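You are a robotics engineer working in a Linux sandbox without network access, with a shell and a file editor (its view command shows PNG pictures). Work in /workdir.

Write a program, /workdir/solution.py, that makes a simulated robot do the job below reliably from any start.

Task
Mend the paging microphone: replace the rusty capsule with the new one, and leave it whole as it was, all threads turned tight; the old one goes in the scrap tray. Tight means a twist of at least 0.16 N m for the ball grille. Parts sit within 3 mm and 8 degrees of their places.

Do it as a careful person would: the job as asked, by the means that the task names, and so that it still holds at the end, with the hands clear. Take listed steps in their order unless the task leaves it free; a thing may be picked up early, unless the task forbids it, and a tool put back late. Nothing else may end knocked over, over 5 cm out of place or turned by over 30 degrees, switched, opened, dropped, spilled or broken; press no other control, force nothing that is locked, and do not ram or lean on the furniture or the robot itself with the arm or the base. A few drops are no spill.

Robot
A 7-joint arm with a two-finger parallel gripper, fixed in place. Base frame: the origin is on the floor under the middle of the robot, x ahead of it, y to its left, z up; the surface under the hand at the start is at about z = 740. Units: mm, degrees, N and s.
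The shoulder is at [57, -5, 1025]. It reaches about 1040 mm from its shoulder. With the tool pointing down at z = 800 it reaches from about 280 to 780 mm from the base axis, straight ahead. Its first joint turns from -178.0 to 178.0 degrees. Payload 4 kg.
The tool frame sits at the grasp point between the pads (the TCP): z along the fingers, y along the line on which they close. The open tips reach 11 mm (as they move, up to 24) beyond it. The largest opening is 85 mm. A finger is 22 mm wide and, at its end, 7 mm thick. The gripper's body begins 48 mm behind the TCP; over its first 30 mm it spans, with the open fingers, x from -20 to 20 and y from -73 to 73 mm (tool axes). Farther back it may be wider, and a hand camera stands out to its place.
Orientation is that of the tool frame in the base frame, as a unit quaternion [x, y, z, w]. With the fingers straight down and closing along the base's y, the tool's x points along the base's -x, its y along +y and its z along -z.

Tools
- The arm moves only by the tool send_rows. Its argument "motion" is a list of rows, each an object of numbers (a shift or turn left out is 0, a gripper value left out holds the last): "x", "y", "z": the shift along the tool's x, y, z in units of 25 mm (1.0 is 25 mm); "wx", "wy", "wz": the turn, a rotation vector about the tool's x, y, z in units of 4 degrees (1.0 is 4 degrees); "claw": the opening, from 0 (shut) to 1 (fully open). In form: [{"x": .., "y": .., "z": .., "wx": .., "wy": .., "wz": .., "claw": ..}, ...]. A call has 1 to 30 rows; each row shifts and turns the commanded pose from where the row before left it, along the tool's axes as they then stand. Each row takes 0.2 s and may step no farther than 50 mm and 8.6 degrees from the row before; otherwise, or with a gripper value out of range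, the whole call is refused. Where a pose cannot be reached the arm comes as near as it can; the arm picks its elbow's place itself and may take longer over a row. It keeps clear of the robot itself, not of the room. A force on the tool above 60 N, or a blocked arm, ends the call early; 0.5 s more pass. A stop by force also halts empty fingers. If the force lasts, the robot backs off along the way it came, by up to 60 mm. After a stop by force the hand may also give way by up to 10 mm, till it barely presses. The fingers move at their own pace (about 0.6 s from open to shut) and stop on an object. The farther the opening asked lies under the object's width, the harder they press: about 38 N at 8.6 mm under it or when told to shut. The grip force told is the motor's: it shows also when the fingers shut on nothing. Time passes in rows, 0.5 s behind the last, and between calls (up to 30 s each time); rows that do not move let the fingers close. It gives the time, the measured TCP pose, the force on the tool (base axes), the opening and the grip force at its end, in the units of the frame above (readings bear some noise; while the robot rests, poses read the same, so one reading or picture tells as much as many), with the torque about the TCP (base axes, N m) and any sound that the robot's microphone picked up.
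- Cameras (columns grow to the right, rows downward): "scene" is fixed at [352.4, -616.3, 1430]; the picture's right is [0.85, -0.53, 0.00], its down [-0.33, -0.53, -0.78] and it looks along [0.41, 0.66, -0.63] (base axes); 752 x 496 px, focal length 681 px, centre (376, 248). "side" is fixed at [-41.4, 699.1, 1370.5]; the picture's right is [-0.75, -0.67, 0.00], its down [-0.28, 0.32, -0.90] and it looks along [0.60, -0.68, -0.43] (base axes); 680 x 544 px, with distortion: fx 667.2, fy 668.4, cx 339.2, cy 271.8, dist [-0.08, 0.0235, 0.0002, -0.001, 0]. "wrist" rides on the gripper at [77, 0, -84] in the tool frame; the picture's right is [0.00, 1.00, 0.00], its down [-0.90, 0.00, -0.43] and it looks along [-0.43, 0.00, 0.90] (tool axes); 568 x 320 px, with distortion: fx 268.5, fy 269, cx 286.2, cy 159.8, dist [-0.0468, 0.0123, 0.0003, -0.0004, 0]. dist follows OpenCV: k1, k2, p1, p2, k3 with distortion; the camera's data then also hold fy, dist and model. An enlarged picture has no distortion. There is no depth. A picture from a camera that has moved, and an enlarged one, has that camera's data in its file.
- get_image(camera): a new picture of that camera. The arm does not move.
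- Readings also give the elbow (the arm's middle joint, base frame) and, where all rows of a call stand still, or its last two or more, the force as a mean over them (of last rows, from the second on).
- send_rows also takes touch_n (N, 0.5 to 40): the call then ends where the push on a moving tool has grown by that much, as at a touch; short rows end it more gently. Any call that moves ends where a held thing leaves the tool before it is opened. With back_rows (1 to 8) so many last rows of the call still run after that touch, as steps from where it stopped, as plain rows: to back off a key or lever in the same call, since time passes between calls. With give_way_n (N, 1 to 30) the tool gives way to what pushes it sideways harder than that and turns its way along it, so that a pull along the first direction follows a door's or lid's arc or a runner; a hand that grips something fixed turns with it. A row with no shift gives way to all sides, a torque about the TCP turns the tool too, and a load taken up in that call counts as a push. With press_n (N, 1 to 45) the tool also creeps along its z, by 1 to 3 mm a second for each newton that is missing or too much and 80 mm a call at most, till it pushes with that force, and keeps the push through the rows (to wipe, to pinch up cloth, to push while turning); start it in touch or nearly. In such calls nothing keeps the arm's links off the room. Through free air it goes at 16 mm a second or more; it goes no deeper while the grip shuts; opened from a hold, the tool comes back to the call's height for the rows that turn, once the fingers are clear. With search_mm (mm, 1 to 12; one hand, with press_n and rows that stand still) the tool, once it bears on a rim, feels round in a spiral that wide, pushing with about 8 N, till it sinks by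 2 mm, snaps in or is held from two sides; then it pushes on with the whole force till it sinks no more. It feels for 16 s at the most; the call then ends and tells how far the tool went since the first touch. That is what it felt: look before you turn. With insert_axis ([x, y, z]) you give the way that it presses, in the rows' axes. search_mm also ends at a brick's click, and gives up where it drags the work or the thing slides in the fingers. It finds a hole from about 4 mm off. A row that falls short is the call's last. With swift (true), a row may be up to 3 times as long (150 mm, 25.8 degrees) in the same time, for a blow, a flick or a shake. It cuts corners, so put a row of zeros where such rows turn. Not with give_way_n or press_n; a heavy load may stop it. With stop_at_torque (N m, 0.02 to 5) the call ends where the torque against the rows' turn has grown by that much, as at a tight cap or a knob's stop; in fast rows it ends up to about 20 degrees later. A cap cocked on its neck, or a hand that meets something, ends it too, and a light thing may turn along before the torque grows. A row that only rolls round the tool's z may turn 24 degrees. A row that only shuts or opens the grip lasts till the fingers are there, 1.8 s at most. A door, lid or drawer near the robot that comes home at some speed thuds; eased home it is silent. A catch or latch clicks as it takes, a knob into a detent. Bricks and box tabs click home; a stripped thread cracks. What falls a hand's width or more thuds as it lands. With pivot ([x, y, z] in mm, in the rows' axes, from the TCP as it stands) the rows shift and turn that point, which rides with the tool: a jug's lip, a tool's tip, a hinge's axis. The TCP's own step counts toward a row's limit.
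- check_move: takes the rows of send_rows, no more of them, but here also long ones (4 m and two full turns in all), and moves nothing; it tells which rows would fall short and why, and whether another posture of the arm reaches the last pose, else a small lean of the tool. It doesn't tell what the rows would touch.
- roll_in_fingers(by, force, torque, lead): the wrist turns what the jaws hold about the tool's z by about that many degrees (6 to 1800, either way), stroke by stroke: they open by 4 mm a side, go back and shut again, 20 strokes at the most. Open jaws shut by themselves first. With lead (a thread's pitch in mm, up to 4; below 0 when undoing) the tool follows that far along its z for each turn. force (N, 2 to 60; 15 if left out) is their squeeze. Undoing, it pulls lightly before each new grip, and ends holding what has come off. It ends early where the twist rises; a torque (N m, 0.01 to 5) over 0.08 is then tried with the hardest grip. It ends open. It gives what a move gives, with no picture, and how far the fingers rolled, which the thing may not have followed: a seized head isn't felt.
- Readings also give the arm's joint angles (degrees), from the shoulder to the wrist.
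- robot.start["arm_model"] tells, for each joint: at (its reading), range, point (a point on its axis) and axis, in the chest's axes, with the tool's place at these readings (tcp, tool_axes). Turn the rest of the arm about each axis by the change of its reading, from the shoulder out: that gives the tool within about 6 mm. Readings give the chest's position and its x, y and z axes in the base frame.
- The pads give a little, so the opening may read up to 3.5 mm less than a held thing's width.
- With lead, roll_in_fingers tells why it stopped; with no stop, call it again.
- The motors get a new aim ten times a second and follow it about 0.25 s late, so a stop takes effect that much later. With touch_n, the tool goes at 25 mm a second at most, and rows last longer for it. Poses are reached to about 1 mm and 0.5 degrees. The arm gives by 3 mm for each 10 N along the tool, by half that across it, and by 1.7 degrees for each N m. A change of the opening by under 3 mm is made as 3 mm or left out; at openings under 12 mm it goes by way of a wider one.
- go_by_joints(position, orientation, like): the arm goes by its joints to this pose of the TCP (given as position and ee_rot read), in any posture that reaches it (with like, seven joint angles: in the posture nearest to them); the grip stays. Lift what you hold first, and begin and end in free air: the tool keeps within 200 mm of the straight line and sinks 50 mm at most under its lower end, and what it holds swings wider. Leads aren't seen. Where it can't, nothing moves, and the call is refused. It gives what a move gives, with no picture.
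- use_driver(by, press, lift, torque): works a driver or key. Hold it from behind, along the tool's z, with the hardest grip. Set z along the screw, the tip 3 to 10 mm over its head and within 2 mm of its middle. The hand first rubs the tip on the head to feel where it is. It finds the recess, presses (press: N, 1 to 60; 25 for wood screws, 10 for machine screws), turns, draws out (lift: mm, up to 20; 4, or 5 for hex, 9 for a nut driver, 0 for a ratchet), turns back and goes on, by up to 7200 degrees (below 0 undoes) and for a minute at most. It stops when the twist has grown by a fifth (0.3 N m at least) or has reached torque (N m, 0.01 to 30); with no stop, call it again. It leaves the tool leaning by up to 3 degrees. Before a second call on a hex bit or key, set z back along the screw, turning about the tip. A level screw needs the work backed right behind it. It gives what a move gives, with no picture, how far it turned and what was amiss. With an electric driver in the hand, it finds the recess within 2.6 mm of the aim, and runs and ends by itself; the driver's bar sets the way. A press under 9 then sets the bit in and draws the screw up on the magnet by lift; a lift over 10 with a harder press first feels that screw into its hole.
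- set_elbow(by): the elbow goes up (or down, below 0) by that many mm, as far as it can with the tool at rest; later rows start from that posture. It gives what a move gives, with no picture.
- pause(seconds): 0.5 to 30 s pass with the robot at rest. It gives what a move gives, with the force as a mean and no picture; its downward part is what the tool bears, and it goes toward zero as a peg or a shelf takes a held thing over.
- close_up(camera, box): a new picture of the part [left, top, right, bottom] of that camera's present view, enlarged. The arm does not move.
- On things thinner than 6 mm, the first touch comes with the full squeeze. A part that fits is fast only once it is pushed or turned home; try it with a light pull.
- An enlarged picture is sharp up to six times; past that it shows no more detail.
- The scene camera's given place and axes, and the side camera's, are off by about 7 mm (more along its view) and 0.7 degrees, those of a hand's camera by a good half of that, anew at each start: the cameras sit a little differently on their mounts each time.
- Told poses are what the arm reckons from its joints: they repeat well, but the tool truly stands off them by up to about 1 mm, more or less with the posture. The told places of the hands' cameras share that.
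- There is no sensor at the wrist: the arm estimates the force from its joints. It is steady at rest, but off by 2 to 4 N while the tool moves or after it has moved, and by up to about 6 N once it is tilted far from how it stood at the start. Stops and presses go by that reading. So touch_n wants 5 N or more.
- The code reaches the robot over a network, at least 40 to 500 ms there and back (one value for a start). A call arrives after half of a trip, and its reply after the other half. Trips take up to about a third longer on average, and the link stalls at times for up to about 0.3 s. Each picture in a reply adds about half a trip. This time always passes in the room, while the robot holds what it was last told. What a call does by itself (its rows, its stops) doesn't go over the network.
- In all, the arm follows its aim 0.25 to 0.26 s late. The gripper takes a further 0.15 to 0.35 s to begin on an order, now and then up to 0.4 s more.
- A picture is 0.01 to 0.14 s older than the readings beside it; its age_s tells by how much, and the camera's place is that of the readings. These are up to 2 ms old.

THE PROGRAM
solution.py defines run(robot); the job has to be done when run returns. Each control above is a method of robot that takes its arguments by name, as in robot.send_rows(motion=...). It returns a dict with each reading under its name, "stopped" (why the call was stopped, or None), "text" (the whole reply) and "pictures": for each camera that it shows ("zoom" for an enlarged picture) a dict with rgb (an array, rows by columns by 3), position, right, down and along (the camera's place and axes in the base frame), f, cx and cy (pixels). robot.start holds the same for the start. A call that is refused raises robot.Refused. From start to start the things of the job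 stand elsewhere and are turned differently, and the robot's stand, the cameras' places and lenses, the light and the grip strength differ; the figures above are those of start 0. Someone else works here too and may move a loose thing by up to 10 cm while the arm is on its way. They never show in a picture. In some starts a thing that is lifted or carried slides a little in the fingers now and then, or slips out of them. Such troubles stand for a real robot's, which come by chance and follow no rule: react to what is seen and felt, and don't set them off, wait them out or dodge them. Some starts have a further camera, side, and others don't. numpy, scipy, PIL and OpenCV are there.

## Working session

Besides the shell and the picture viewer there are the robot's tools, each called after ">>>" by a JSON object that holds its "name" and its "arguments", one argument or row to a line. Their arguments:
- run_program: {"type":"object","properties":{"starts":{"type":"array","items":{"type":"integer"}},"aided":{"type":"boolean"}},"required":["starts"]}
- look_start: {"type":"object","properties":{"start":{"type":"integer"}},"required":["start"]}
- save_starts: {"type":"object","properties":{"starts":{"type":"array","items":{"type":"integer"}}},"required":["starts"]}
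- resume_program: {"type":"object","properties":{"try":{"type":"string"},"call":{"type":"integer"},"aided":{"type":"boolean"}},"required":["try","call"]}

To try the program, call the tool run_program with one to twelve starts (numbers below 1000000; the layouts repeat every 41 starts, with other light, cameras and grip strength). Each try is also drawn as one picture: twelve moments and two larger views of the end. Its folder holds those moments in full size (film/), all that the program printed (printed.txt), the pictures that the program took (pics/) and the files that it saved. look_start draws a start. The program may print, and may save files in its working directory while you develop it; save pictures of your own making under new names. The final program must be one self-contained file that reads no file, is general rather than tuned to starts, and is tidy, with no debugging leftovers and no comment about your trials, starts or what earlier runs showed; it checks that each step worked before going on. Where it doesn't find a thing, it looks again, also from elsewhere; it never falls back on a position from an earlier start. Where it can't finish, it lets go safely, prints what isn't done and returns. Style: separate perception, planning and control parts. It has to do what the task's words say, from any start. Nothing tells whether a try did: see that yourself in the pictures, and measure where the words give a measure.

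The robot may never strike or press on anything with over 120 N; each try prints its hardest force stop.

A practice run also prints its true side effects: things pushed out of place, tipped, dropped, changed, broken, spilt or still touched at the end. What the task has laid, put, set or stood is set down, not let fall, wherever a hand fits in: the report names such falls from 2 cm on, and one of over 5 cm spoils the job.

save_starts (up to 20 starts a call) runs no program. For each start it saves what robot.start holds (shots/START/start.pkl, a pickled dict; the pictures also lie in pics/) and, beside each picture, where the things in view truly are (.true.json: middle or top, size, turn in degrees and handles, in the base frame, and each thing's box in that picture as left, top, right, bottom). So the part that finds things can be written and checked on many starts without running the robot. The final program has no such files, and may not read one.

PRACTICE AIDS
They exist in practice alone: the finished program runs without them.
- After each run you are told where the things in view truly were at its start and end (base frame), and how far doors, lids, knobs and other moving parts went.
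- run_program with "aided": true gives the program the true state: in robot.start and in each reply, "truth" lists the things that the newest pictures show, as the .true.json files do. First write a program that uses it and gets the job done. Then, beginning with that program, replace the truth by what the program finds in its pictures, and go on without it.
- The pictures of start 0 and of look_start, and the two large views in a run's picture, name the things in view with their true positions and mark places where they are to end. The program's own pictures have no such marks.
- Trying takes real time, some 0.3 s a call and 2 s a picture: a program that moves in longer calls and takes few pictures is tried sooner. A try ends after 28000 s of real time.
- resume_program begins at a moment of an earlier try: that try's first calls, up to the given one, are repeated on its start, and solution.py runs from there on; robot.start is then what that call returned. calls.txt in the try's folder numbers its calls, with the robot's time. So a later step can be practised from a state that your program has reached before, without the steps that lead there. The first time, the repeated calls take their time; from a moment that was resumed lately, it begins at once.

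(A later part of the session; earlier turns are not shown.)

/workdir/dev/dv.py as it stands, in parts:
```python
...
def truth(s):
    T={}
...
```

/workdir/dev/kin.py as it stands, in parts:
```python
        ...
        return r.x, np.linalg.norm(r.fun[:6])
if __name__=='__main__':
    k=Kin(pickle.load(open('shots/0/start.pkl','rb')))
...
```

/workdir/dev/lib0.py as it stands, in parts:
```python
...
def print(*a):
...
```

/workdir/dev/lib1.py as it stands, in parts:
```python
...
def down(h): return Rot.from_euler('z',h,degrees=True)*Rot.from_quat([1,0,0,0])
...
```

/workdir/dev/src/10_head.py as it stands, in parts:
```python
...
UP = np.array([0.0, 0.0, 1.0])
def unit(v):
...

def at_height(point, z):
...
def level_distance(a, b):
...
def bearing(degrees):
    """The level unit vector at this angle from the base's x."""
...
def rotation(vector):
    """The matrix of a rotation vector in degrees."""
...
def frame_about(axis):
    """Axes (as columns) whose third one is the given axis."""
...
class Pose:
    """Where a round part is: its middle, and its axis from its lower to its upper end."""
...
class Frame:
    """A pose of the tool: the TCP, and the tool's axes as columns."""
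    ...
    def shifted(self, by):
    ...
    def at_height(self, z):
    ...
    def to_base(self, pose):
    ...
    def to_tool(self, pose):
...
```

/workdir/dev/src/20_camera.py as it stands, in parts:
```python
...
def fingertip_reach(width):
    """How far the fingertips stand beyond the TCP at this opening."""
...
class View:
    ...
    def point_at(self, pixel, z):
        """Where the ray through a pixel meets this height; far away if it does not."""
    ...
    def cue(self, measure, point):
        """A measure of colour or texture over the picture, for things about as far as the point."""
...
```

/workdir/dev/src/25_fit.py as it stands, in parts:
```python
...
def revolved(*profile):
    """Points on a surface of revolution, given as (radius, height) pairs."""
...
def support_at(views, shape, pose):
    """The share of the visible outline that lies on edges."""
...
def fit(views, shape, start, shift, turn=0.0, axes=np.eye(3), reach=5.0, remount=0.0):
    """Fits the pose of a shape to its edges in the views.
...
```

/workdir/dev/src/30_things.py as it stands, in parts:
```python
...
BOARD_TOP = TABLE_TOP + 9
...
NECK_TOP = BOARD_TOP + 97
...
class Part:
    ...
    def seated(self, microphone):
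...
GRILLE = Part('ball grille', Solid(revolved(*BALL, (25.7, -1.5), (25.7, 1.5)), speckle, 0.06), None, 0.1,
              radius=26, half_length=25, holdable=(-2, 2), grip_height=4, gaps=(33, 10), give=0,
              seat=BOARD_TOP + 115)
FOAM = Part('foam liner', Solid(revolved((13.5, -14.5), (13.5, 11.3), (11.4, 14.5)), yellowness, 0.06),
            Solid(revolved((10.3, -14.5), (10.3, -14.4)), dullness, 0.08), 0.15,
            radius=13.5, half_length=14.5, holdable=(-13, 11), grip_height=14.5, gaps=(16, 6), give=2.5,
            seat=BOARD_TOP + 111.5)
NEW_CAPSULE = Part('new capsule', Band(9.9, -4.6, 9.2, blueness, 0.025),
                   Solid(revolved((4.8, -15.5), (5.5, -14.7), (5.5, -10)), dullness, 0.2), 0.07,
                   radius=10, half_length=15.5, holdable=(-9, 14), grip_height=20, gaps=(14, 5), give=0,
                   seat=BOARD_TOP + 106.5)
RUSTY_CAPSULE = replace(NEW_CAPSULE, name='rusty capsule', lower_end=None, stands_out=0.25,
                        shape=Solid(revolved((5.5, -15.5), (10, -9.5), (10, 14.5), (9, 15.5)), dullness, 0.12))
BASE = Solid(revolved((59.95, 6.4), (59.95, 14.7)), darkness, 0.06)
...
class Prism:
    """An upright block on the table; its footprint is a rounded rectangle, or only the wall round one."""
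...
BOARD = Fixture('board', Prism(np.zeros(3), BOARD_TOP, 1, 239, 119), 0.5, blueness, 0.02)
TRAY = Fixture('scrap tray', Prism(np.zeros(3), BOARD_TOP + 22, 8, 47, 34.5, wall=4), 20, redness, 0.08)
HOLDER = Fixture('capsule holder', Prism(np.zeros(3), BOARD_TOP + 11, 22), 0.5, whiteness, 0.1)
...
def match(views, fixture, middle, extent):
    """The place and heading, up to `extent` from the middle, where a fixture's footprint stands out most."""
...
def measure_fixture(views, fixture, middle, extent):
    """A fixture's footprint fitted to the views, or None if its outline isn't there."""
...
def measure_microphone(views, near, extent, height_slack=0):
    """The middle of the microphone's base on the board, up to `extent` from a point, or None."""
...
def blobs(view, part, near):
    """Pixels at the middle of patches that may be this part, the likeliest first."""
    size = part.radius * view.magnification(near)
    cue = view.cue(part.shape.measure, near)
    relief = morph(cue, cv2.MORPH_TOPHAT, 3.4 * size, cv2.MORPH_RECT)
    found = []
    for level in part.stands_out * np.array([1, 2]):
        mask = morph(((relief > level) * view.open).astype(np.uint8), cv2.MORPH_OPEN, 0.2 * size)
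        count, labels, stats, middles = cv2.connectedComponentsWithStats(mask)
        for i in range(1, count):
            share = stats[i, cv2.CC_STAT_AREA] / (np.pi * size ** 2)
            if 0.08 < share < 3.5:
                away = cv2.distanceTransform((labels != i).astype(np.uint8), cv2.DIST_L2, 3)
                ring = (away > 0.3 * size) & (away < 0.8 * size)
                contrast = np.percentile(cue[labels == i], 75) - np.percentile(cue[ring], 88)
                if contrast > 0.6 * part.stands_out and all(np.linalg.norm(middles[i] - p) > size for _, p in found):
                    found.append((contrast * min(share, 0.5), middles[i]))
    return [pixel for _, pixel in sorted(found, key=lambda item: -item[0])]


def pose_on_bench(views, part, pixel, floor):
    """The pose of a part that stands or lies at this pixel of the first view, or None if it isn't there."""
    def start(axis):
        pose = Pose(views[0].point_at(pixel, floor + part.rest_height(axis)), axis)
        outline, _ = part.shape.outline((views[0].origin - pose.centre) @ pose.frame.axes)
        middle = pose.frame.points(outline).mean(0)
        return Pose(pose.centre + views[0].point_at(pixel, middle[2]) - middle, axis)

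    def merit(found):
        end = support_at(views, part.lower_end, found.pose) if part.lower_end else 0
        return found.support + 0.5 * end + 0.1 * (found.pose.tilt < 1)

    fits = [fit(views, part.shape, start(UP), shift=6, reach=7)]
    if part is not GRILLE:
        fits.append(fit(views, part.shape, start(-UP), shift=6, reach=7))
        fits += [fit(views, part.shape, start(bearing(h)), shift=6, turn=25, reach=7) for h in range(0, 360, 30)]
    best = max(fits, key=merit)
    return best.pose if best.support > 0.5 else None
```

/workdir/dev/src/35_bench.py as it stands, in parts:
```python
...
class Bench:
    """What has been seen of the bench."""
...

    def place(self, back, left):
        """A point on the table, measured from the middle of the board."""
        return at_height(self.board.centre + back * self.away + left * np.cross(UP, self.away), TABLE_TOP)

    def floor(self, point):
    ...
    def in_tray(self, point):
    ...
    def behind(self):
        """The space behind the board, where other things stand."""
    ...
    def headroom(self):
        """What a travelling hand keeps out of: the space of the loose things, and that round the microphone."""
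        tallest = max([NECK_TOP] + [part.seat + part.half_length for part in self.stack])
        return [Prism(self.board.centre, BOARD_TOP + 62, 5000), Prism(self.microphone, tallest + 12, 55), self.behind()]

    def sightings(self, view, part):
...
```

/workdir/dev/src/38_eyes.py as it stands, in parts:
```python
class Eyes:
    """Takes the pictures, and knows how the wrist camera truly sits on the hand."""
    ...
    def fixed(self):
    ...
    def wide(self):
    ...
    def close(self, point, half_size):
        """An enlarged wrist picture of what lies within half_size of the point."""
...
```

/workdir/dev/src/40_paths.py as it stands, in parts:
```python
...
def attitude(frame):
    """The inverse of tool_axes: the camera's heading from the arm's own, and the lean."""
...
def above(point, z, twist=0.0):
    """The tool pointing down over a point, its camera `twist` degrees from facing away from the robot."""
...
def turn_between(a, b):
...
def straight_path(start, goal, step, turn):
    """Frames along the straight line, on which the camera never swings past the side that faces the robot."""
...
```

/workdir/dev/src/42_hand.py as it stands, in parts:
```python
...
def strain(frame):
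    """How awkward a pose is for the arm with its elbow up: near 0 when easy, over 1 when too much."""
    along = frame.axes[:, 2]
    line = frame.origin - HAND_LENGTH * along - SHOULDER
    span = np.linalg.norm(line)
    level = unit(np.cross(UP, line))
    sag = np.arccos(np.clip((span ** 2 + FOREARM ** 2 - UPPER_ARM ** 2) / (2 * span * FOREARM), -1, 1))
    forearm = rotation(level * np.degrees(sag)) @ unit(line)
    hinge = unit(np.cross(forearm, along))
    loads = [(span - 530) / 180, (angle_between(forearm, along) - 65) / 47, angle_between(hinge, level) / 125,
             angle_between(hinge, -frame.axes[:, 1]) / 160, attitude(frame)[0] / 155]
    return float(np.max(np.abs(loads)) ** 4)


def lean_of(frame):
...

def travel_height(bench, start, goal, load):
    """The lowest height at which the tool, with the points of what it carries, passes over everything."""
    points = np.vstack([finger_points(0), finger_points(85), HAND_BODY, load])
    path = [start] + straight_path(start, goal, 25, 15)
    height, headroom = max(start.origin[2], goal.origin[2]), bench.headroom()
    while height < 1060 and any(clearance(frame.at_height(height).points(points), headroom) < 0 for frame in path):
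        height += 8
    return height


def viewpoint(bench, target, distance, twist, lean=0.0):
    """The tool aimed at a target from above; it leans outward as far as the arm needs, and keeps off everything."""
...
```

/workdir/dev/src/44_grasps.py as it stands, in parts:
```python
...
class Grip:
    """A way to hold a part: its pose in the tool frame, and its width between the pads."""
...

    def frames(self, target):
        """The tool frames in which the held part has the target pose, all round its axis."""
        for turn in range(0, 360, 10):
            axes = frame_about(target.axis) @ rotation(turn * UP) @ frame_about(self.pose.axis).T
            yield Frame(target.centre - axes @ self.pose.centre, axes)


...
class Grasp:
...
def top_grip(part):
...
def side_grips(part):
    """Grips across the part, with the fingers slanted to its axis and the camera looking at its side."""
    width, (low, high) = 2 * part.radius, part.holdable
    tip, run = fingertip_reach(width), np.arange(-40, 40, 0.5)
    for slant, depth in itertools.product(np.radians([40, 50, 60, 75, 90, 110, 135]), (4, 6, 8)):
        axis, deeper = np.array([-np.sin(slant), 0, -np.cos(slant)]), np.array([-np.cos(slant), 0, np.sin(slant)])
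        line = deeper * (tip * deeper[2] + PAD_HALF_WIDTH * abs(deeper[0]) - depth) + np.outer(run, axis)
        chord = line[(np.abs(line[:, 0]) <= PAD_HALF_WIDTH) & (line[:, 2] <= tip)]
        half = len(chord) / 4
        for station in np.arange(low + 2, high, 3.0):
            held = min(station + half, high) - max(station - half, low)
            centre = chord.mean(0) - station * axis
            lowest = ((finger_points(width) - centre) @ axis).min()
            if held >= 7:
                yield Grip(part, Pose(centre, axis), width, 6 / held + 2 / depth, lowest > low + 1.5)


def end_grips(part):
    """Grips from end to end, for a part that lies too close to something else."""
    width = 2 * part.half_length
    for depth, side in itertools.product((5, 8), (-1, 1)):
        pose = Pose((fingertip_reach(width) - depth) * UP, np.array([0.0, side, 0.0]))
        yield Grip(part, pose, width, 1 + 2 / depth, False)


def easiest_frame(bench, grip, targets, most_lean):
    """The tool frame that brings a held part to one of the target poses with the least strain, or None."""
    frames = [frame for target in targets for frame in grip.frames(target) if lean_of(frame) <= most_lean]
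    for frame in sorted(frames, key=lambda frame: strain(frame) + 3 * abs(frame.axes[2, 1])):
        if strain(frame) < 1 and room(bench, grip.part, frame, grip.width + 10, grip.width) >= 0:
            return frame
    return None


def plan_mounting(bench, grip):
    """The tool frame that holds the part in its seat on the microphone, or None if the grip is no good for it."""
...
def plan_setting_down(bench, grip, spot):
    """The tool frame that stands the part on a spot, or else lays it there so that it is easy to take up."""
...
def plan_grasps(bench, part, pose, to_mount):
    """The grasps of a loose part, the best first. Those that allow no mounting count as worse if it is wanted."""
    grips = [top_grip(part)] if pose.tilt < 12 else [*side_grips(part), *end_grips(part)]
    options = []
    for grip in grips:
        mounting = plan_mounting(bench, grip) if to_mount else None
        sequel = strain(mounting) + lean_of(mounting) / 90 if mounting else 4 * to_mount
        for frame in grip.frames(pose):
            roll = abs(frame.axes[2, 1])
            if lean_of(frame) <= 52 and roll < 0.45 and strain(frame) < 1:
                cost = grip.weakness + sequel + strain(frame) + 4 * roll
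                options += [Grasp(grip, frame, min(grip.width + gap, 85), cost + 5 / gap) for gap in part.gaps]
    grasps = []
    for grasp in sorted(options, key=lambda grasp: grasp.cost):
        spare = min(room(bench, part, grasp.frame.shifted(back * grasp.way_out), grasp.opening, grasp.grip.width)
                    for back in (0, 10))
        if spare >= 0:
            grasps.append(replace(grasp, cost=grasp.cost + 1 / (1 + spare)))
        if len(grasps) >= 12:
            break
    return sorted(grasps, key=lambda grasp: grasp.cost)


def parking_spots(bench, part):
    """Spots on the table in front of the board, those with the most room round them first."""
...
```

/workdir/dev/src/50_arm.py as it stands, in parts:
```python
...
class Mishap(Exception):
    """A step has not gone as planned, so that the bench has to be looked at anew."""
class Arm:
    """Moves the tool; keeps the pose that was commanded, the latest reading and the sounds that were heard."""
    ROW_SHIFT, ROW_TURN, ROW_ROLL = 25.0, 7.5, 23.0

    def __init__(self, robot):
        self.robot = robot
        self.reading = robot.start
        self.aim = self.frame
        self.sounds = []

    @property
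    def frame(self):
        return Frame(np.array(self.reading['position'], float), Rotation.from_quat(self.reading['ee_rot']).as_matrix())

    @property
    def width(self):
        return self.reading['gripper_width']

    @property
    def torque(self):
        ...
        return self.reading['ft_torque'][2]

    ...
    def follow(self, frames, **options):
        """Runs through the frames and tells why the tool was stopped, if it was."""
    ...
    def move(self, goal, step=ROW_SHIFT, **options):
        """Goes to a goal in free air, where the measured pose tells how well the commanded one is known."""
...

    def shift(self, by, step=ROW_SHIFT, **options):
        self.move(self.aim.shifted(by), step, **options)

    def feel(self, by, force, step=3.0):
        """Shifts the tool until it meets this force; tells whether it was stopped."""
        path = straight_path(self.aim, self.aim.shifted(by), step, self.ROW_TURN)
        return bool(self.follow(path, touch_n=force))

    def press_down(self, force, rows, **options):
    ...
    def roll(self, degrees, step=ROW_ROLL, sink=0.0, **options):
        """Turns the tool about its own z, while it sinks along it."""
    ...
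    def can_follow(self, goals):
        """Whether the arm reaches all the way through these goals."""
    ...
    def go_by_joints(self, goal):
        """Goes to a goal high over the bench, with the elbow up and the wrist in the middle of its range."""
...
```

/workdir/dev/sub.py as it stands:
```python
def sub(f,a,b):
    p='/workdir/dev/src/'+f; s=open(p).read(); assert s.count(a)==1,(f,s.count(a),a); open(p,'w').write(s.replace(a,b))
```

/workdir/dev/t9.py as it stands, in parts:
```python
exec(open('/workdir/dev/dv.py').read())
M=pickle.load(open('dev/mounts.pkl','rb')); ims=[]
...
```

View /workdir/dev/m.png

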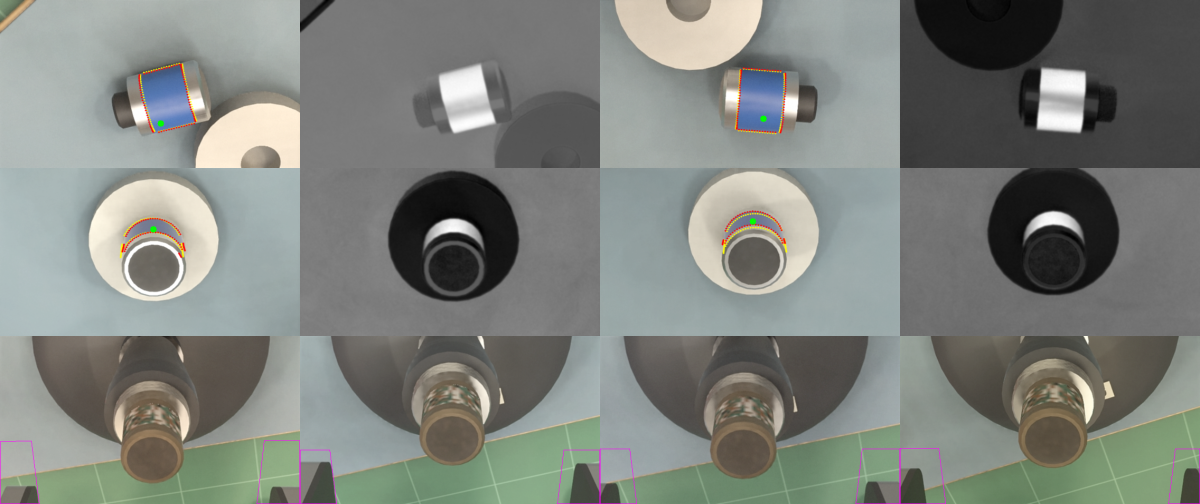

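```bash
cd /workdir; python3 - <<'EOF'
exec(open('/workdir/dev/sub.py').read())
f='30_things.py'
sub(f,'''        count, labels, stats, middles = cv2.connectedComponentsWithStats(mask)
        for i in range(1, count):
            share = stats[i, cv2.CC_STAT_AREA] / (np.pi * size ** 2)
            if 0.08 < share < 3.5:
                away = cv2.distanceTransform((labels != i).astype(np.uint8), cv2.DIST_L2, 3)
                ring = (away > 0.3 * size) & (away < 0.8 * size)
                contrast = np.percentile(cue[labels == i], 75) - np.percentile(cue[ring], 88)
                if contrast > 0.6 * part.stands_out and all(np.linalg.norm(middles[i] - p) > size for _, p in found):
                    found.append((contrast * min(share, 0.5), middles[i]))
''','''        count, labels = cv2.connectedComponents(mask)
        for patch in (labels == i for i in range(1, count)):
            share = patch.sum() / (np.pi * size ** 2)
            if not 0.08 < share < 3.5:
                continue
            away = cv2.distanceTransform((~patch).astype(np.uint8), cv2.DIST_L2, 3)
            inner, outer = np.percentile(cue[patch], 75), np.percentile(cue[(away > 0.3 * size) & (away < 0.8 * size)], 88)
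            if inner - outer > 0.6 * part.stands_out:
                middle = np.argwhere(patch & (cue > (inner + outer) / 2)).mean(0)[::-1]
                if all(np.linalg.norm(middle - other) > size for _, other in found):
                    found.append(((inner - outer) * min(share, 0.5), middle))
''')
sub(f,"    return best.pose if best.support > 0.5 else None\n",'''    return best.pose if shown_in_all(views, part, best.pose) else None


def shown_in_all(views, part, pose):
    return all(support_at([view], part.shape, pose) > 0.35 for view in views)


def part_on_neck(views, microphone):
    """The uppermost part on the microphone and its pose; (None, None) if there is none, or only the rusty capsule."""
    for part in (GRILLE, FOAM, NEW_CAPSULE):
        seat = part.seated(microphone)
        fits = [fit(views, part.shape, Pose(seat.centre + lift * UP), shift=(2, 2, 6), reach=5,
                    turn=0 if part is GRILLE else 3) for lift in (0, 12, 24)]
        best = max(fits, key=lambda found: found.support)
        if shown_in_all(views, part, best.pose):
            return part, best.pose
    return None, None
''')
f='35_bench.py'
sub(f,'''        tallest = max([NECK_TOP] + [part.seat + part.half_length for part in self.stack])
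        return [Prism(self.board.centre, BOARD_TOP + 62, 5000), Prism(self.microphone, tallest + 12, 55), self.behind()]
''','''        return [Prism(self.board.centre, BOARD_TOP + 62, 5000), Prism(self.microphone, self.summit + 14, 55),
                self.behind()]
''')
sub(f,'''    def place(self''','''    @property
    def summit(self):
        """The height of the microphone as it stands now."""
        return max([NECK_TOP] + [part.seat + part.half_length for part in self.stack])

    def place(self''')
f='44_grasps.py'
sub(f,'''    def frames(self''','''    @property
    def points(self):
        """The rims of the held part, in the tool frame."""
        part = self.part
        return self.pose.frame.points(revolved((part.radius, -part.half_length), (part.radius, part.half_length))[::6])

    def frames(self''')
EOF
cd dev/src
cat > 60_carrier.py <<'EOF'
# ======================================================================================
# Control: carrying
# ======================================================================================

class Carrier:
    """Takes the hand over the bench, closes it on parts and puts them down."""
    STAND_OFF = 45.0

    def __init__(self, arm, bench):
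        self.arm, self.bench = arm, bench
        self.grip = None

    def waypoints(self, goal):
        """Up, across and down to a goal."""
        start = self.arm.aim
        height = travel_height(self.bench, start, goal, self.grip.points if self.grip else np.zeros((0, 3)))
        return [start.at_height(height), goal.at_height(height), goal]

    def travel(self, goal):
        for waypoint in self.waypoints(goal):
            if np.linalg.norm(waypoint.origin - self.arm.aim.origin) > 1 or turn_between(waypoint, self.arm.aim) > 1:
                self.arm.move(waypoint)

    def can_reach(self, frame):
        return self.arm.can_follow(self.waypoints(frame.shifted(self.STAND_OFF * UP)) + [frame])

    def approach(self, frame):
        """Goes the last stretch to a grasp with open fingers, ready to stop at a touch."""
        if self.arm.feel(frame, 8, step=5):
            raise Mishap('the hand met something on its way to a grasp')

    def close_on(self, grip):
        """Shuts the fingers and tells whether they found the part between them."""
        self.arm.grip(grip.squeeze)
        if grip.part.give:
            return self.arm.squeeze > 0.8 or self.arm.width > grip.squeeze + 1
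        return abs(self.arm.width - grip.width) < 3.6

    def take_hold(self, grip, pose):
        """Notes that the fingers now hold a part which they have closed on at this pose."""
        centre = self.arm.frame.to_tool(pose).centre * [1, 0, 1]
        self.grip = replace(grip, pose=Pose(centre, grip.pose.axis))
        self.bench.loose.pop(grip.part, None)

    def lower(self, frame, beyond):
        """Lowers what is held to a frame, and a little beyond, until it rests; tells how high above it that is."""
        for _ in range(3):
            before = self.arm.frame.origin[2]
            stopped = self.arm.feel(frame.shifted(-beyond * UP), 6)
            height = self.arm.frame.origin[2]
            if not stopped or height < frame.origin[2] + 2 or before - height < 2:
                break
        return self.arm.frame.origin[2] - frame.origin[2]

    def let_go(self, gap=12):
        self.arm.grip(self.arm.width + gap)
        self.grip = None
        self.arm.rise(self.STAND_OFF)

    def set_down(self, spots):
        """Sets what is held down on the first of these spots that takes it."""
        for spot in spots:
            frame = plan_setting_down(self.bench, self.grip, spot)
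            if frame is None or not self.can_reach(frame):
                continue
            self.travel(frame.shifted(32 * UP))
            if self.lower(frame, beyond=5) < 14:
                self.bench.loose[self.grip.part] = frame.to_base(self.grip.pose)
                self.let_go()
                return
            self.bench.blocked.append(spot)
        raise Mishap(f'there is no room to set the {self.grip.part.name} down')

    def park(self):
        self.set_down(parking_spots(self.bench, self.grip.part))


EOF
cat > 62_scout.py <<'EOF'
# ======================================================================================
# Control: looking
# ======================================================================================

def survey(arm, eyes):
    """Finds the board roughly with the fixed cameras, then the board and the microphone from above."""
    hint = match(eyes.fixed(), BOARD, np.array([600, 0, BOARD_TOP]), 450).centre
    for aside, nearer in ((0, 0), (0, 120), (-200, 60), (200, 60), (-400, 100), (400, 100)):
        spot = hint + [-nearer, aside, 0]
        arm.go_by_joints(viewpoint(None, spot, 325, twist=0, lean=20))
        views = [eyes.wide()]
        board = match(views, BOARD, spot, 250)
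        microphone = measure_microphone(views, board.centre, 220, height_slack=10)
        if microphone is not None:
            return Bench(board, microphone, stack=[RUSTY_CAPSULE, FOAM, GRILLE])
    raise Mishap('the microphone is nowhere to be seen')


class Scout:
    """Takes the wrist camera to where things can be seen, and keeps the record of the bench up to date."""

    def __init__(self, carrier, eyes):
        self.carrier, self.eyes, self.bench = carrier, eyes, carrier.bench

    def face(self, point, distance, twist, lean=0):
        self.carrier.travel(viewpoint(self.bench, point, distance, twist, lean))

    def both_sides(self):
        """Two headings of the camera that tell depth between them, the nearer one first."""
        return (55, -55) if attitude(self.carrier.arm.aim)[0] > 0 else (-55, 55)

    def calibrate(self):
        """Looks at the microphone from all round, which tells the camera's mount and the layout of the board."""
        bench, views = self.bench, []
        for distance, twist in ((280, 0), (280, 120), (190, 120), (190, 0), (280, -120), (190, -120)):
            self.face(bench.microphone, distance, twist)
            views.append(self.eyes.wide())
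        microphone = self.eyes.calibrate(views, bench.microphone)
        if microphone is None:
            raise Mishap('the microphone does not show clearly')
        bench.microphone = microphone
        bench.board = measure_fixture(views, BOARD, bench.board.centre, 60) or bench.board
        bench.tray = measure_fixture(views, TRAY, bench.board.centre, 260)
        bench.holder = measure_fixture(views, HOLDER, bench.board.centre, 260)
        sightings = [point for view in views for point in bench.sightings(view, NEW_CAPSULE)[:1]]
        if sightings:
            bench.loose[NEW_CAPSULE] = Pose(np.median(sightings, axis=0))

    def lookouts(self, near=None):
        """Wide views, first of the surroundings of a point, then of the whole work area from several sides."""
        if near is not None:
            self.face(at_height(near, BOARD_TOP), 260, 0, lean=15)
            yield self.eyes.wide()
        for back, left, twist in ((0, 0, 0), (-180, 0, 0), (-60, -150, 90), (-60, 150, -90), (-60, 0, 140),
                                  (-60, -260, -60), (-60, 260, 60)):
            self.face(self.bench.place(back, left), 290, twist, lean=15)
            yield self.eyes.wide()

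    def find_microphone(self, twist):
        """Measures the microphone's place from right above, after a search if it is no longer there."""
        bench, lookouts = self.bench, self.lookouts(self.bench.microphone)
        while True:
            self.face(bench.microphone, 190, twist)
            view = self.eyes.close(bench.microphone + 10 * UP, 72)
            found = fit([view], BASE, Pose(bench.microphone), shift=(6, 6, 0), reach=7)
            if found.support > 0.5:
                bench.microphone = found.pose.centre
                return
            places = (measure_microphone([view], bench.microphone, 150) for view in lookouts)
            place = next((place for place in places if place is not None), None)
            if place is None:
                raise Mishap('the microphone is nowhere to be seen')
            bench.microphone = place

    def find_tray(self):
        bench = self.bench
        near = bench.tray.centre if bench.tray else None
        for view in self.lookouts(near):
            tray = measure_fixture([view], TRAY, bench.board.centre, 330)
            if tray:
                bench.tray = tray
                return view
        raise Mishap('the scrap tray is nowhere to be seen')

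    def inspect_neck(self):
        """The uppermost part on the microphone and its pose, as part_on_neck tells them."""
        views = []
        for twist in self.both_sides():
            self.find_microphone(twist)
            views.append(self.eyes.close(at_height(self.bench.microphone, GRILLE.seat), 38))
        return part_on_neck(views, self.bench.microphone)

    def examine(self, part, point):
        """The pose of a loose part that is about at this point, or None if it is not."""
        first, second = self.both_sides()
        self.face(point, 110, first)
        views = [self.eyes.close(point, part.radius + 24)]
        pixels = blobs(views[0], part, point)
        if not pixels:
            return None
        point = views[0].point_at(pixels[0], point[2])
        self.face(point, 110, second)
        views.append(self.eyes.close(point, part.radius + 24))
        return pose_on_bench(views, part, pixels[0], self.bench.floor(point))

    def find(self, part):
        """The pose of a loose part, which is looked for where it was last seen and then everywhere."""
        last = self.bench.loose.pop(part, None)
        leads = (point for view in self.lookouts(last and last.centre) for point in self.bench.sightings(view, part)[:3])
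        for point in itertools.chain([last.centre] if last else [], leads):
            pose = self.examine(part, point)
            if pose:
                self.bench.loose[part] = pose
                return pose
        raise Mishap(f'the {part.name} is nowhere to be seen')

    def look_again(self, part, pose):
        """A loose part's pose as seen from where the hand is now, provided that it has stayed in its place."""
        views = [self.eyes.close(pose.centre, part.radius + 14)]
        found = fit(views, part.shape, pose, shift=(3, 3, 0), turn=(0, 0, 4), reach=4)
        if not shown_in_all(views, part, found.pose) or level_distance(found.pose.centre, pose.centre) > 4:
            raise Mishap(f'the {part.name} has been moved')
        return found.pose


EOF
cat > 70_job.py <<'EOF'
# ======================================================================================
# Control: the job
# ======================================================================================

class Repair:
    """Looks at the microphone, does the step that is due, and so on until the job is done."""
    STROKE, PITCH = 300.0, 1.0
    TIGHT = 0.25
    MOST_STEPS = 30

    def __init__(self, arm, eyes, bench):
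        self.arm, self.bench = arm, bench
        self.carrier = Carrier(arm, bench)
        self.scout = Scout(self.carrier, eyes)
        self.top_pose = None
        self.scrapped = False
        self.tight = False

    # ---- the state of the job ----

    @property
    def snapped(self):
        """Whether the capsule in the socket was last heard to snap home."""
        return [sound for sound in self.arm.sounds if sound in ('snap', 'pop')][-1:] == ['snap']

    @property
    def top_is_seated(self):
        seat = self.bench.stack[-1].seated(self.bench.microphone)
        return abs(self.top_pose.centre[2] - seat.centre[2]) < 2.2 and self.top_pose.tilt < 6

    def left_to_do(self):
        stack = self.bench.stack
        done = {'the rusty capsule is not in the scrap tray': self.scrapped,
                'the new capsule is not fitted': NEW_CAPSULE in stack and self.snapped,
                'the foam liner is not on': FOAM in stack,
                'the ball grille is not on': GRILLE in stack,
                'the ball grille is not tight': self.tight}
        return [what for what, is_done in done.items() if not is_done]

    def review(self):
        """Brings the record of what is on the microphone in line with what is seen."""
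        stack = self.bench.stack
        part, pose = self.scout.inspect_neck()
        if part is None:
            stack[:] = [RUSTY_CAPSULE] if RUSTY_CAPSULE in stack else []
        elif part in stack:
            del stack[stack.index(part) + 1:]
        else:
            stack.append(part)
            self.bench.loose.pop(part, None)
        self.top_pose = pose or RUSTY_CAPSULE.seated(self.bench.microphone)

    def next_step(self):
        stack = self.bench.stack
        if RUSTY_CAPSULE in stack:
            return self.take_off
        if not self.scrapped:
            return self.scrap
        if not stack:
            return self.fit_capsule
        if stack == [NEW_CAPSULE]:
            return self.fit_foam if self.snapped else self.press_capsule
        if stack[:2] != [NEW_CAPSULE, FOAM] or not self.snapped:
            return self.take_off
        if GRILLE not in stack:
            return self.fit_grille if self.top_is_seated else self.take_off
        if not self.tight:
            return self.tighten
        return None if self.top_is_seated else self.take_off

    def work(self):
        calibrated = False
        for _ in range(self.MOST_STEPS):
            try:
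                if not calibrated:
                    self.scout.calibrate()
                    calibrated = True
                if self.carrier.grip:
                    self.carrier.park()
                self.review()
                step = self.next_step()
                if step is None:
                    return
                step()
            except Mishap as mishap:
                print(f'Starting the step over: {mishap}')
                self.back_off()

    def back_off(self):
        """Frees the hand after a mishap; a part that it still holds stays in it."""
        grip = self.carrier.grip
        if grip and not self.carrier.close_on(grip):
            self.bench.loose[grip.part] = Pose(at_height(self.arm.frame.origin, BOARD_TOP + grip.part.radius))
            self.carrier.grip = None
        if self.carrier.grip:
            self.arm.rise(self.carrier.STAND_OFF)
        else:
            self.carrier.let_go()

    # ---- taking apart ----

    def take_off(self):
        part = self.bench.stack[-1]
        self.tight = False
        if part is GRILLE:
            self.unscrew()
        elif not self.pull_off(part):
            return
        if part is RUSTY_CAPSULE:
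            self.put_in_tray()
        else:
            self.carrier.park()

    def grip_top_part(self, twist, opening):
        """Closes the hand on the uppermost part from above; tells whether it is there."""
        grip = top_grip(self.bench.stack[-1])
        frame = above(self.bench.microphone, self.top_pose.centre[2] + grip.part.grip_height, twist)
        self.arm.grip(opening)
        self.carrier.travel(frame.shifted(self.carrier.STAND_OFF * UP))
        self.carrier.approach(frame)
        return self.carrier.close_on(grip)

    def lift_top_part(self, height):
        part = self.bench.stack.pop()
        self.carrier.grip = top_grip(part)
        self.arm.rise(height, step=8, give_way_n=2)

    def unscrew(self):
        start = -self.STROKE / 2
        if not self.grip_top_part(start, 85):
            raise Mishap('the fingers did not close on the ball grille')
        height = self.top_pose.centre[2] + GRILLE.grip_height
        for _ in range(8):
            rise = self.PITCH * self.STROKE / 360
            self.arm.roll(-self.STROKE, sink=-rise)
            if not self.arm.feel(self.arm.aim.shifted(7 * UP), 6, step=2):
                self.lift_top_part(50)
                return
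            height += rise
            self.regrip(height, start)
        raise Mishap('the ball grille does not come off')

    def regrip(self, height, twist):
        """Lets the grille go, turns the hand back to this twist and takes it again."""
        self.arm.grip(2 * GRILLE.radius + 14)
        self.arm.roll(attitude(self.arm.aim)[0] - twist)
        self.arm.move(above(self.bench.microphone, height, twist))
        if not self.carrier.close_on(top_grip(GRILLE)):
            raise Mishap('the fingers did not close on the ball grille')

    def pull_off(self, part):
        """Pulls the foam or a capsule straight off; tells whether it was there."""
        if not self.grip_top_part(0, 2 * part.radius + 20):
            if part is not RUSTY_CAPSULE:
                raise Mishap(f'the fingers did not close on the {part.name}')
            self.bench.stack.pop()
            self.carrier.let_go()
            return False
        self.lift_top_part(45)
        return True

    def put_in_tray(self):
        self.scout.find_tray()
        tray = self.bench.tray
        self.carrier.set_down([tray.centre + along * bearing(tray.heading) for along in (0, 15, -15)])

    def scrap(self):
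        """Makes sure that the rusty capsule is in the tray, or else brings it there."""
        view = self.scout.find_tray()
        self.scrapped = any(self.bench.in_tray(point) for point in self.bench.sightings(view, RUSTY_CAPSULE))
        if not self.scrapped:
            self.pick_up(RUSTY_CAPSULE, to_mount=False)
            self.put_in_tray()

    # ---- putting together ----

    def pick_up(self, part, to_mount=True):
        carrier = self.carrier
        pose = self.scout.find(part)
        grasps = plan_grasps(self.bench, part, pose, to_mount)
        grasp = next((grasp for grasp in grasps if carrier.can_reach(grasp.frame)), None)
        if grasp is None:
            raise Mishap(f'the {part.name} cannot be taken where it lies')
        self.arm.grip(grasp.opening)
        carrier.travel(grasp.frame.shifted(carrier.STAND_OFF * grasp.way_out))
        seen = self.scout.look_again(part, pose)
        carrier.approach(grasp.frame.shifted(seen.centre - pose.centre))
        if not carrier.close_on(grasp.grip):
            raise Mishap(f'the fingers did not close on the {part.name}')
        carrier.take_hold(grasp.grip, seen)
        self.arm.rise(carrier.STAND_OFF, step=10)

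    def bring_over_neck(self, twist=None):
        """Holds the part in the hand right over its seat; gives the tool frame in which it would be seated."""
        bench, grip = self.bench, self.carrier.grip
        self.scout.find_microphone(attitude(plan_mounting(bench, grip))[0] if twist is None else twist)
        seat = grip.part.seated(bench.microphone)
        if twist is None:
            frame = plan_mounting(bench, grip)
        else:
            axes = above(seat.centre, 0, twist).axes
            frame = Frame(seat.centre - axes @ grip.pose.centre, axes)
        self.carrier.travel(frame.shifted((bench.summit + 14 - seat.centre[2] + grip.part.half_length) * UP))
        return frame

    def leave_on_neck(self):
        self.bench.stack.append(self.carrier.grip.part)
        self.carrier.let_go()

    def fit_capsule(self):
        self.pick_up(NEW_CAPSULE)
        frame = plan_mounting(self.bench, self.carrier.grip)
        if frame is None or not self.carrier.can_reach(frame):
            self.carrier.park()
            return
        frame = self.bring_over_neck()
        if self.carrier.lower(frame, beyond=2) > 3:
            self.arm.press_down(10, rows=3, search_mm=4)
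            if self.arm.frame.origin[2] > frame.origin[2] + 3:
                raise Mishap('the new capsule did not go into its socket')
        self.leave_on_neck()

    def press_capsule(self):
        """Presses the capsule home with the tips of the shut fingers."""
        top = self.top_pose.centre[2] + NEW_CAPSULE.half_length
        frame = above(self.bench.microphone, top + fingertip_reach(0))
        self.arm.grip(0)
        self.carrier.travel(frame.shifted(16 * UP))
        self.carrier.lower(frame, beyond=3)
        self.arm.press_down(32, rows=4)
        self.arm.rise(self.carrier.STAND_OFF)
        self.arm.grip(50)

    def fit_foam(self):
        self.pick_up(FOAM)
        frame = self.bring_over_neck(twist=0)
        if self.carrier.lower(frame, beyond=1.5) > 4:
            raise Mishap('the foam liner did not slide over the capsule')
        self.leave_on_neck()

    def fit_grille(self):
        self.pick_up(GRILLE)
        frame = self.bring_over_neck(twist=self.STROKE / 2)
        if self.carrier.lower(frame, beyond=0) > 12:
            raise Mishap('the ball grille did not slide over the foam liner')
        self.bench.stack.append(GRILLE)
        self.carrier.grip = None
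        self.arm.roll(self.STROKE, press_n=5, stop_at_torque=0.35)
        self.screw_down(turned=self.STROKE)

    def tighten(self):
        if not self.grip_top_part(self.STROKE / 2, 85):
            raise Mishap('the fingers did not close on the ball grille')
        self.screw_down(turned=np.inf)

    def screw_down(self, turned):
        """Turns the grille on, slowly where its stop may be near, until it holds against the hand."""
        for _ in range(8):
            self.regrip(GRILLE.seat + GRILLE.grip_height + 1, self.STROKE / 2)
            step = 4 if turned > 1.5 * self.STROKE else 15
            turned += self.STROKE
            if self.arm.roll(self.STROKE, step, sink=2.5, stop_at_torque=0.3) and self.twist_at_stop() > self.TIGHT:
                self.tight = True
                self.carrier.let_go()
                return
        raise Mishap('the ball grille does not get tight')

    def twist_at_stop(self):
        """Turns a little further and lets the grille go; gives the twist that it bore."""
        self.arm.roll(4, step=2)
        held = self.arm.torque
        self.arm.grip(2 * GRILLE.radius + 14)
        return held - self.arm.torque


def run(robot):
    arm = Arm(robot)
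    eyes = Eyes(robot, arm)
    repair = Repair(arm, eyes, survey(arm, eyes))
    repair.work()
    left = repair.left_to_do()
    print('Not done: ' + '; '.join(left) if left else 'The microphone is mended.')
EOF
python3 - <<'EOF'
exec(open('/workdir/dev/sub.py').read())
f='50_arm.py'
sub(f,'''    def shift(self, by, step=ROW_SHIFT, **options):
        self.move(self.aim.shifted(by), step, **options)

    def feel(self, by, force, step=3.0):
        """Shifts the tool until it meets this force; tells whether it was stopped."""
        path = straight_path(self.aim, self.aim.shifted(by), step, self.ROW_TURN)
        return bool(self.follow(path, touch_n=force))
''','''    def rise(self, by, step=ROW_SHIFT, **options):
        self.move(self.aim.shifted(by * UP), step, **options)

    def feel(self, goal, force, step=3.0):
        """Goes toward a goal until the tool meets this force; tells whether it was stopped."""
        return bool(self.follow(straight_path(self.aim, goal, step, self.ROW_TURN), touch_n=force))
''')
sub(f,'''    @property
    def torque''','''    @property
    def squeeze(self):
        return self.reading['finger_force']

    @property
    def torque''')
EOF
cd /workdir; python3 dev/t8.py | grep capz
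```

```text
    capz 1 (array([-0.69,  0.21, -0.2 ]), 90, -69) 90 0.4
    capz 1 (array([-0.69,  0.42, -0.04]), 90, -69) 90 0.4
    capz 1 (array([-0.21,  0.63, -0.9 ]), 0, 0) 0 0.4
    capz 1 (array([-0.04,  0.5 , -0.6 ]), 0, 0) 0 0.4
    capz 1 (array([-0.46, -0.28,  0.01]), 90, -90) 90 0.4
    capz 1 (array([-0.45, -0.75,  0.52]), 90, -90) 90 0.4
    capz 1 (array([0.46, 0.8 , 0.17]), 90, 53) 90 0.4
    capz 1 (array([ 0.45,  0.54, -0.14]), 91, 53) 90 0.4
    capz 1 (array([ 0.48,  0.12, -0.04]), 90, 154) 90 0.4
    capz 1 (array([ 0.65, -0.14,  0.05]), 90, 154) 90 0.4
    capz 1 (array([-0.23,  0.19,  0.04]), 90, 86) 90 0.4
    capz 1 (array([-0.24,  0.21,  0.34]), 90, 86) 90 0.4
```

```bash
cd /workdir; cat > dev/t10.py <<'EOF'
exec(open('/workdir/dev/dv.py').read())
import time
def bench_for(s):
    T=truth(s); g=at_height(T['ball grille']['centre'],749)
    B=Bench(replace(BOARD.form,centre=g+[45,0,0],heading=90),g,replace(TRAY.form,centre=g+[5,170,0],heading=90),replace(HOLDER.form,centre=g+[5,-150,0]))
    B.loose={GRILLE:Pose(g+[-140,60,16]),FOAM:Pose(g+[-140,-60,5])}
    return B,T['new capsule']
def desc(B,g):
    m=plan_mounting(B,g.grip); a=g.grip.pose.axis
    return f"sl{np.degrees(np.arccos(-a[2])):.0f}{'E' if abs(a[1])>.5 else ''} le{lean_of(g.frame):.0f} ro{np.degrees(np.arcsin(abs(g.frame.axes[2,1]))):.0f} op{g.opening:.0f} c{g.cost:.1f}"+(f" M{attitude(m)[0]:.0f}/{strain(m):.1f}" if m else ' relay')
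if __name__=='__main__':
  for s in map(int,sys.argv[1:]):
    B,c=bench_for(s); out=[]; t=time.time()
    for h in ([None] if c['tilt']<20 else range(0,360,60)):
        P=Pose(np.array(c['centre']),UP if h is None else bearing(h))
        G=plan_grasps(B,NEW_CAPSULE,P,True); out.append(f"{h}:"+(desc(B,G[0]) if G else 'NONE'))
    print(s,B.microphone[:2],np.array(c['centre'])-B.microphone,round(time.time()-t,1),' | '.join(out))
EOF
python3 dev/t10.py 0 1 2 3 4 10 13 25 33 36
```

```text
0 [ 685. -120.] [ 11. -89.  10.] 10.5 0:sl90E le0 ro0 op45 c6.1 relay | 60:sl110 le20 ro0 op34 c5.3 relay | 120:sl90 le0 ro0 op34 c5.4 relay | 180:sl75 le18 ro10 op34 c3.4 M-107/0.2 | 240:sl60 le30 ro0 op34 c2.2 M99/0.2 | 300:sl75 le18 ro10 op34 c4.1 M-107/0.2
1 [585. -70.] [ 1. 86. 10.] 13.6 0:sl90E le0 ro0 op45 c5.8 relay | 60:sl75 le18 ro10 op25 c4.8 M95/0.1 | 120:sl90 le0 ro0 op34 c5.3 relay | 180:sl90E le0 ro0 op45 c5.8 relay | 240:sl90 le0 ro0 op34 c5.3 relay | 300:sl90 le0 ro0 op34 c5.6 relay
2 [ 635. -220.] [  14. -115.   10.] 14.3 0:sl90E le0 ro0 op45 c6.5 relay | 60:sl75 le15 ro0 op34 c2.6 M99/0.2 | 120:sl75 le15 ro0 op34 c3.1 M99/0.2 | 180:sl90E le0 ro0 op45 c6.5 relay | 240:sl90 le0 ro0 op34 c5.7 relay | 300:NONE
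3 [ 685. -170.] [   5. -150.   20.] 0.0 None:NONE
4 [ 685. -220.] [  5. -71.  10.] 15.8 0:NONE | 60:NONE | 120:NONE | 180:NONE | 240:sl50 le40 ro0 op34 c3.9 M108/0.2 | 300:sl90 le0 ro0 op34 c6.3 relay
10 [ 635. -270.] [  -3. -226.   10.] 8.9 0:sl110 le20 ro0 op34 c5.6 relay | 60:sl75 le18 ro10 op34 c3.7 M-103/0.2 | 120:sl75 le15 ro0 op34 c2.4 M-103/0.2 | 180:sl60 le30 ro0 op34 c2.0 M-103/0.2 | 240:sl90E le20 ro0 op45 c6.0 relay | 300:NONE
13 [ 685. -220.] [   3. -196.   10.] 10.3 0:sl90E le20 ro0 op45 c6.6 relay | 60:sl75 le18 ro10 op34 c4.3 M108/0.2 | 120:sl40 le50 ro0 op34 c3.0 M108/0.2 | 180:sl60 le30 ro0 op34 c3.4 M108/0.2 | 240:sl90 le10 ro10 op34 c6.7 relay | 300:sl110 le20 ro0 op34 c6.0 relay
25 [ 635. -170.] [  15. -188.   10.] 11.2 0:sl90E le20 ro0 op45 c6.1 relay | 60:sl75 le15 ro0 op34 c6.3 relay | 120:sl40 le50 ro0 op34 c3.1 M-92/0.1 | 180:sl90E le20 ro0 op45 c6.1 relay | 240:sl75 le15 ro0 op34 c3.0 M-102/0.2 | 300:sl90 le0 ro0 op34 c5.9 relay
33 [ 685. -220.] [   1. -250.    6.] 7.6 0:sl90E le40 ro0 op45 c6.1 relay | 60:NONE | 120:sl60 le30 ro0 op34 c2.8 M108/0.2 | 180:sl40 le50 ro0 op34 c2.6 M108/0.2 | 240:NONE | 300:NONE
36 [ 585. -270.] [  24. -255.    1.] 9.0 0:sl90E le20 ro0 op45 c6.4 relay | 60:NONE | 120:sl60 le30 ro0 op34 c6.0 relay | 180:sl90E le20 ro0 op45 c6.4 relay | 240:sl110 le22 ro10 op34 c6.8 relay | 300:NONE
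```

```bash
cd /workdir; python3 - <<'EOF'
exec(open('/workdir/dev/sub.py').read())
f='44_grasps.py'
sub(f,'''    for slant, depth in itertools.product(np.radians([40, 50, 60, 75, 90, 110, 135]), (4, 6, 8)):
        axis, deeper = np.array([-np.sin(slant), 0, -np.cos(slant)]), np.array([-np.cos(slant), 0, np.sin(slant)])
''','''    forms = [*itertools.product((15, 30), (12, 15)),
             *itertools.product((40, 50, 60, 75, 90, 110, 135, -90, -110, -130), (4, 6, 8))]
    for slant, depth in forms:
        axis = rotation([0, slant, 0]) @ -UP
        deeper = unit(UP - axis * axis[2])
''')
sub(f,'''    for depth, side in itertools.product((5, 8), (-1, 1)):
        pose = Pose((fingertip_reach(width) - depth) * UP, np.array([0.0, side, 0.0]))
        yield Grip(part, pose, width, 1 + 2 / depth, False)''','''    for depth, offset, side in itertools.product((5, 8), (0, -4, 4), (-1, 1)):
        pose = Pose(np.array([offset, 0, fingertip_reach(width) - depth]), np.array([0.0, side, 0.0]))
        yield Grip(part, pose, width, 1 + 2 / depth + abs(offset) / 10, False)''')
sub(f,'''    grips = [top_grip(part)] if pose.tilt < 12 else [*side_grips(part), *end_grips(part)]
    options = []
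    for grip in grips:
        mounting = plan_mounting(bench, grip) if to_mount else None
        sequel = strain(mounting) + lean_of(mounting) / 90 if mounting else 4 * to_mount
        for frame in grip.frames(pose):
            roll = abs(frame.axes[2, 1])
            if lean_of(frame) <= 52 and roll < 0.45 and strain(frame) < 1:
                cost = grip.weakness + sequel + strain(frame) + 4 * roll
                options += [Grasp(grip, frame, min(grip.width + gap, 85), cost + 5 / gap) for gap in part.gaps]
''','''    grips = [top_grip(part)] if part is GRILLE else [top_grip(part), *side_grips(part), *end_grips(part)]
    options = []
    for grip in grips:
        frames = [frame for frame in grip.frames(pose, 52) if roll_of(frame) < 0.45 and strain(frame) < 1]
        mounting = plan_mounting(bench, grip) if to_mount and frames else None
        sequel = strain(mounting) + lean_of(mounting) / 50 if mounting else 4.5 * to_mount
        for frame in frames:
            cost = grip.weakness + sequel + strain(frame) + 4 * roll_of(frame)
            options += [Grasp(grip, frame, min(grip.width + gap, 85), cost + 5 / gap) for gap in part.gaps]
''')
sub(f,'''    def frames(self, target):
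        """The tool frames in which the held part has the target pose, all round its axis."""
        for turn in range(0, 360, 10):
            axes = frame_about(target.axis) @ rotation(turn * UP) @ frame_about(self.pose.axis).T
            yield Frame(target.centre - axes @ self.pose.centre, axes)
''','''    def frames(self, target, most_lean):
        """The tool frames in which the held part has the target pose, all round its axis."""
        turns = rotation(np.outer(np.arange(0, 360, 10), UP))
        return [Frame(target.centre - axes @ self.pose.centre, axes)
                for axes in frame_about(target.axis) @ turns @ frame_about(self.pose.axis).T
                if -axes[2, 2] >= np.cos(np.radians(most_lean))]
''')
sub(f,'''    frames = [frame for target in targets for frame in grip.frames(target) if lean_of(frame) <= most_lean]
    for frame in sorted(frames, key=lambda frame: strain(frame) + 3 * abs(frame.axes[2, 1])):''','''    frames = [frame for target in targets for frame in grip.frames(target, most_lean)]
    for frame in sorted(frames, key=lambda frame: strain(frame) + 3 * roll_of(frame)):''')
f='42_hand.py'
sub(f,"(span - 530) / 180","(span - 530) / 186")
sub(f,'''def travel_height''','''def roll_of(frame):
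    """How far from level the line is on which the fingers close, as a sine."""
    return abs(frame.axes[2, 1])


def travel_height''')
EOF
python3 dev/t10.py 0 3 4 10 33 36 5 6
```

```text
0 [ 685. -120.] [ 11. -89.  10.] 6.4 0:sl90E le0 ro0 op45 c6.5 relay | 60:sl110 le20 ro0 op34 c5.8 relay | 120:sl90 le0 ro0 op34 c5.8 relay | 180:sl75 le18 ro10 op34 c4.1 M-107/0.2 | 240:sl40 le50 ro0 op34 c2.6 M-98/0.2 | 300:sl75 le18 ro10 op34 c4.7 M-107/0.2
3 [ 685. -170.] [   5. -150.   20.] 1.2 None:sl0 le0 ro0 op34 c1.7 M-105/0.3
4 [ 685. -220.] [  5. -71.  10.] 14.7 0:sl90E le0 ro0 op45 c7.4 relay | 60:NONE | 120:NONE | 180:sl90E le0 ro0 op45 c7.4 relay | 240:sl50 le40 ro0 op34 c4.2 M108/0.2 | 300:sl90 le0 ro0 op34 c6.6 relay
10 [ 635. -270.] [  -3. -226.   10.] 3.4 0:sl130 le40 ro0 op34 c5.6 relay | 60:sl75 le18 ro10 op34 c4.3 M-103/0.2 | 120:sl60 le30 ro0 op34 c3.0 M-103/0.2 | 180:sl40 le50 ro0 op34 c2.5 M-103/0.2 | 240:sl90E le20 ro0 op45 c6.5 relay | 300:sl110 le20 ro0 op34 c5.6 relay
33 [ 685. -220.] [   1. -250.    6.] 4.0 0:sl130 le40 ro0 op34 c6.3 relay | 60:NONE | 120:sl40 le50 ro0 op34 c3.2 M108/0.2 | 180:sl40 le50 ro0 op34 c3.0 M108/0.2 | 240:sl130 le44 ro20 op25 c8.9 relay | 300:sl130 le40 ro0 op34 c6.2 relay
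36 [ 585. -270.] [  24. -255.    1.] 5.7 0:sl90E le20 ro0 op45 c6.8 relay | 60:NONE | 120:sl75 le15 ro0 op34 c6.5 relay | 180:sl90E le20 ro0 op45 c6.8 relay | 240:sl110 le22 ro10 op34 c7.3 relay | 300:sl110 le20 ro0 op34 c5.9 relay
5 [ 685. -120.] [   5. -150.   20.] 0.9 None:sl0 le0 ro0 op34 c1.3 M-99/0.2
6 [ 585. -170.] [   5. -150.   20.] 1.1 None:sl0 le0 ro0 op34 c0.6 M-32/0.0
```

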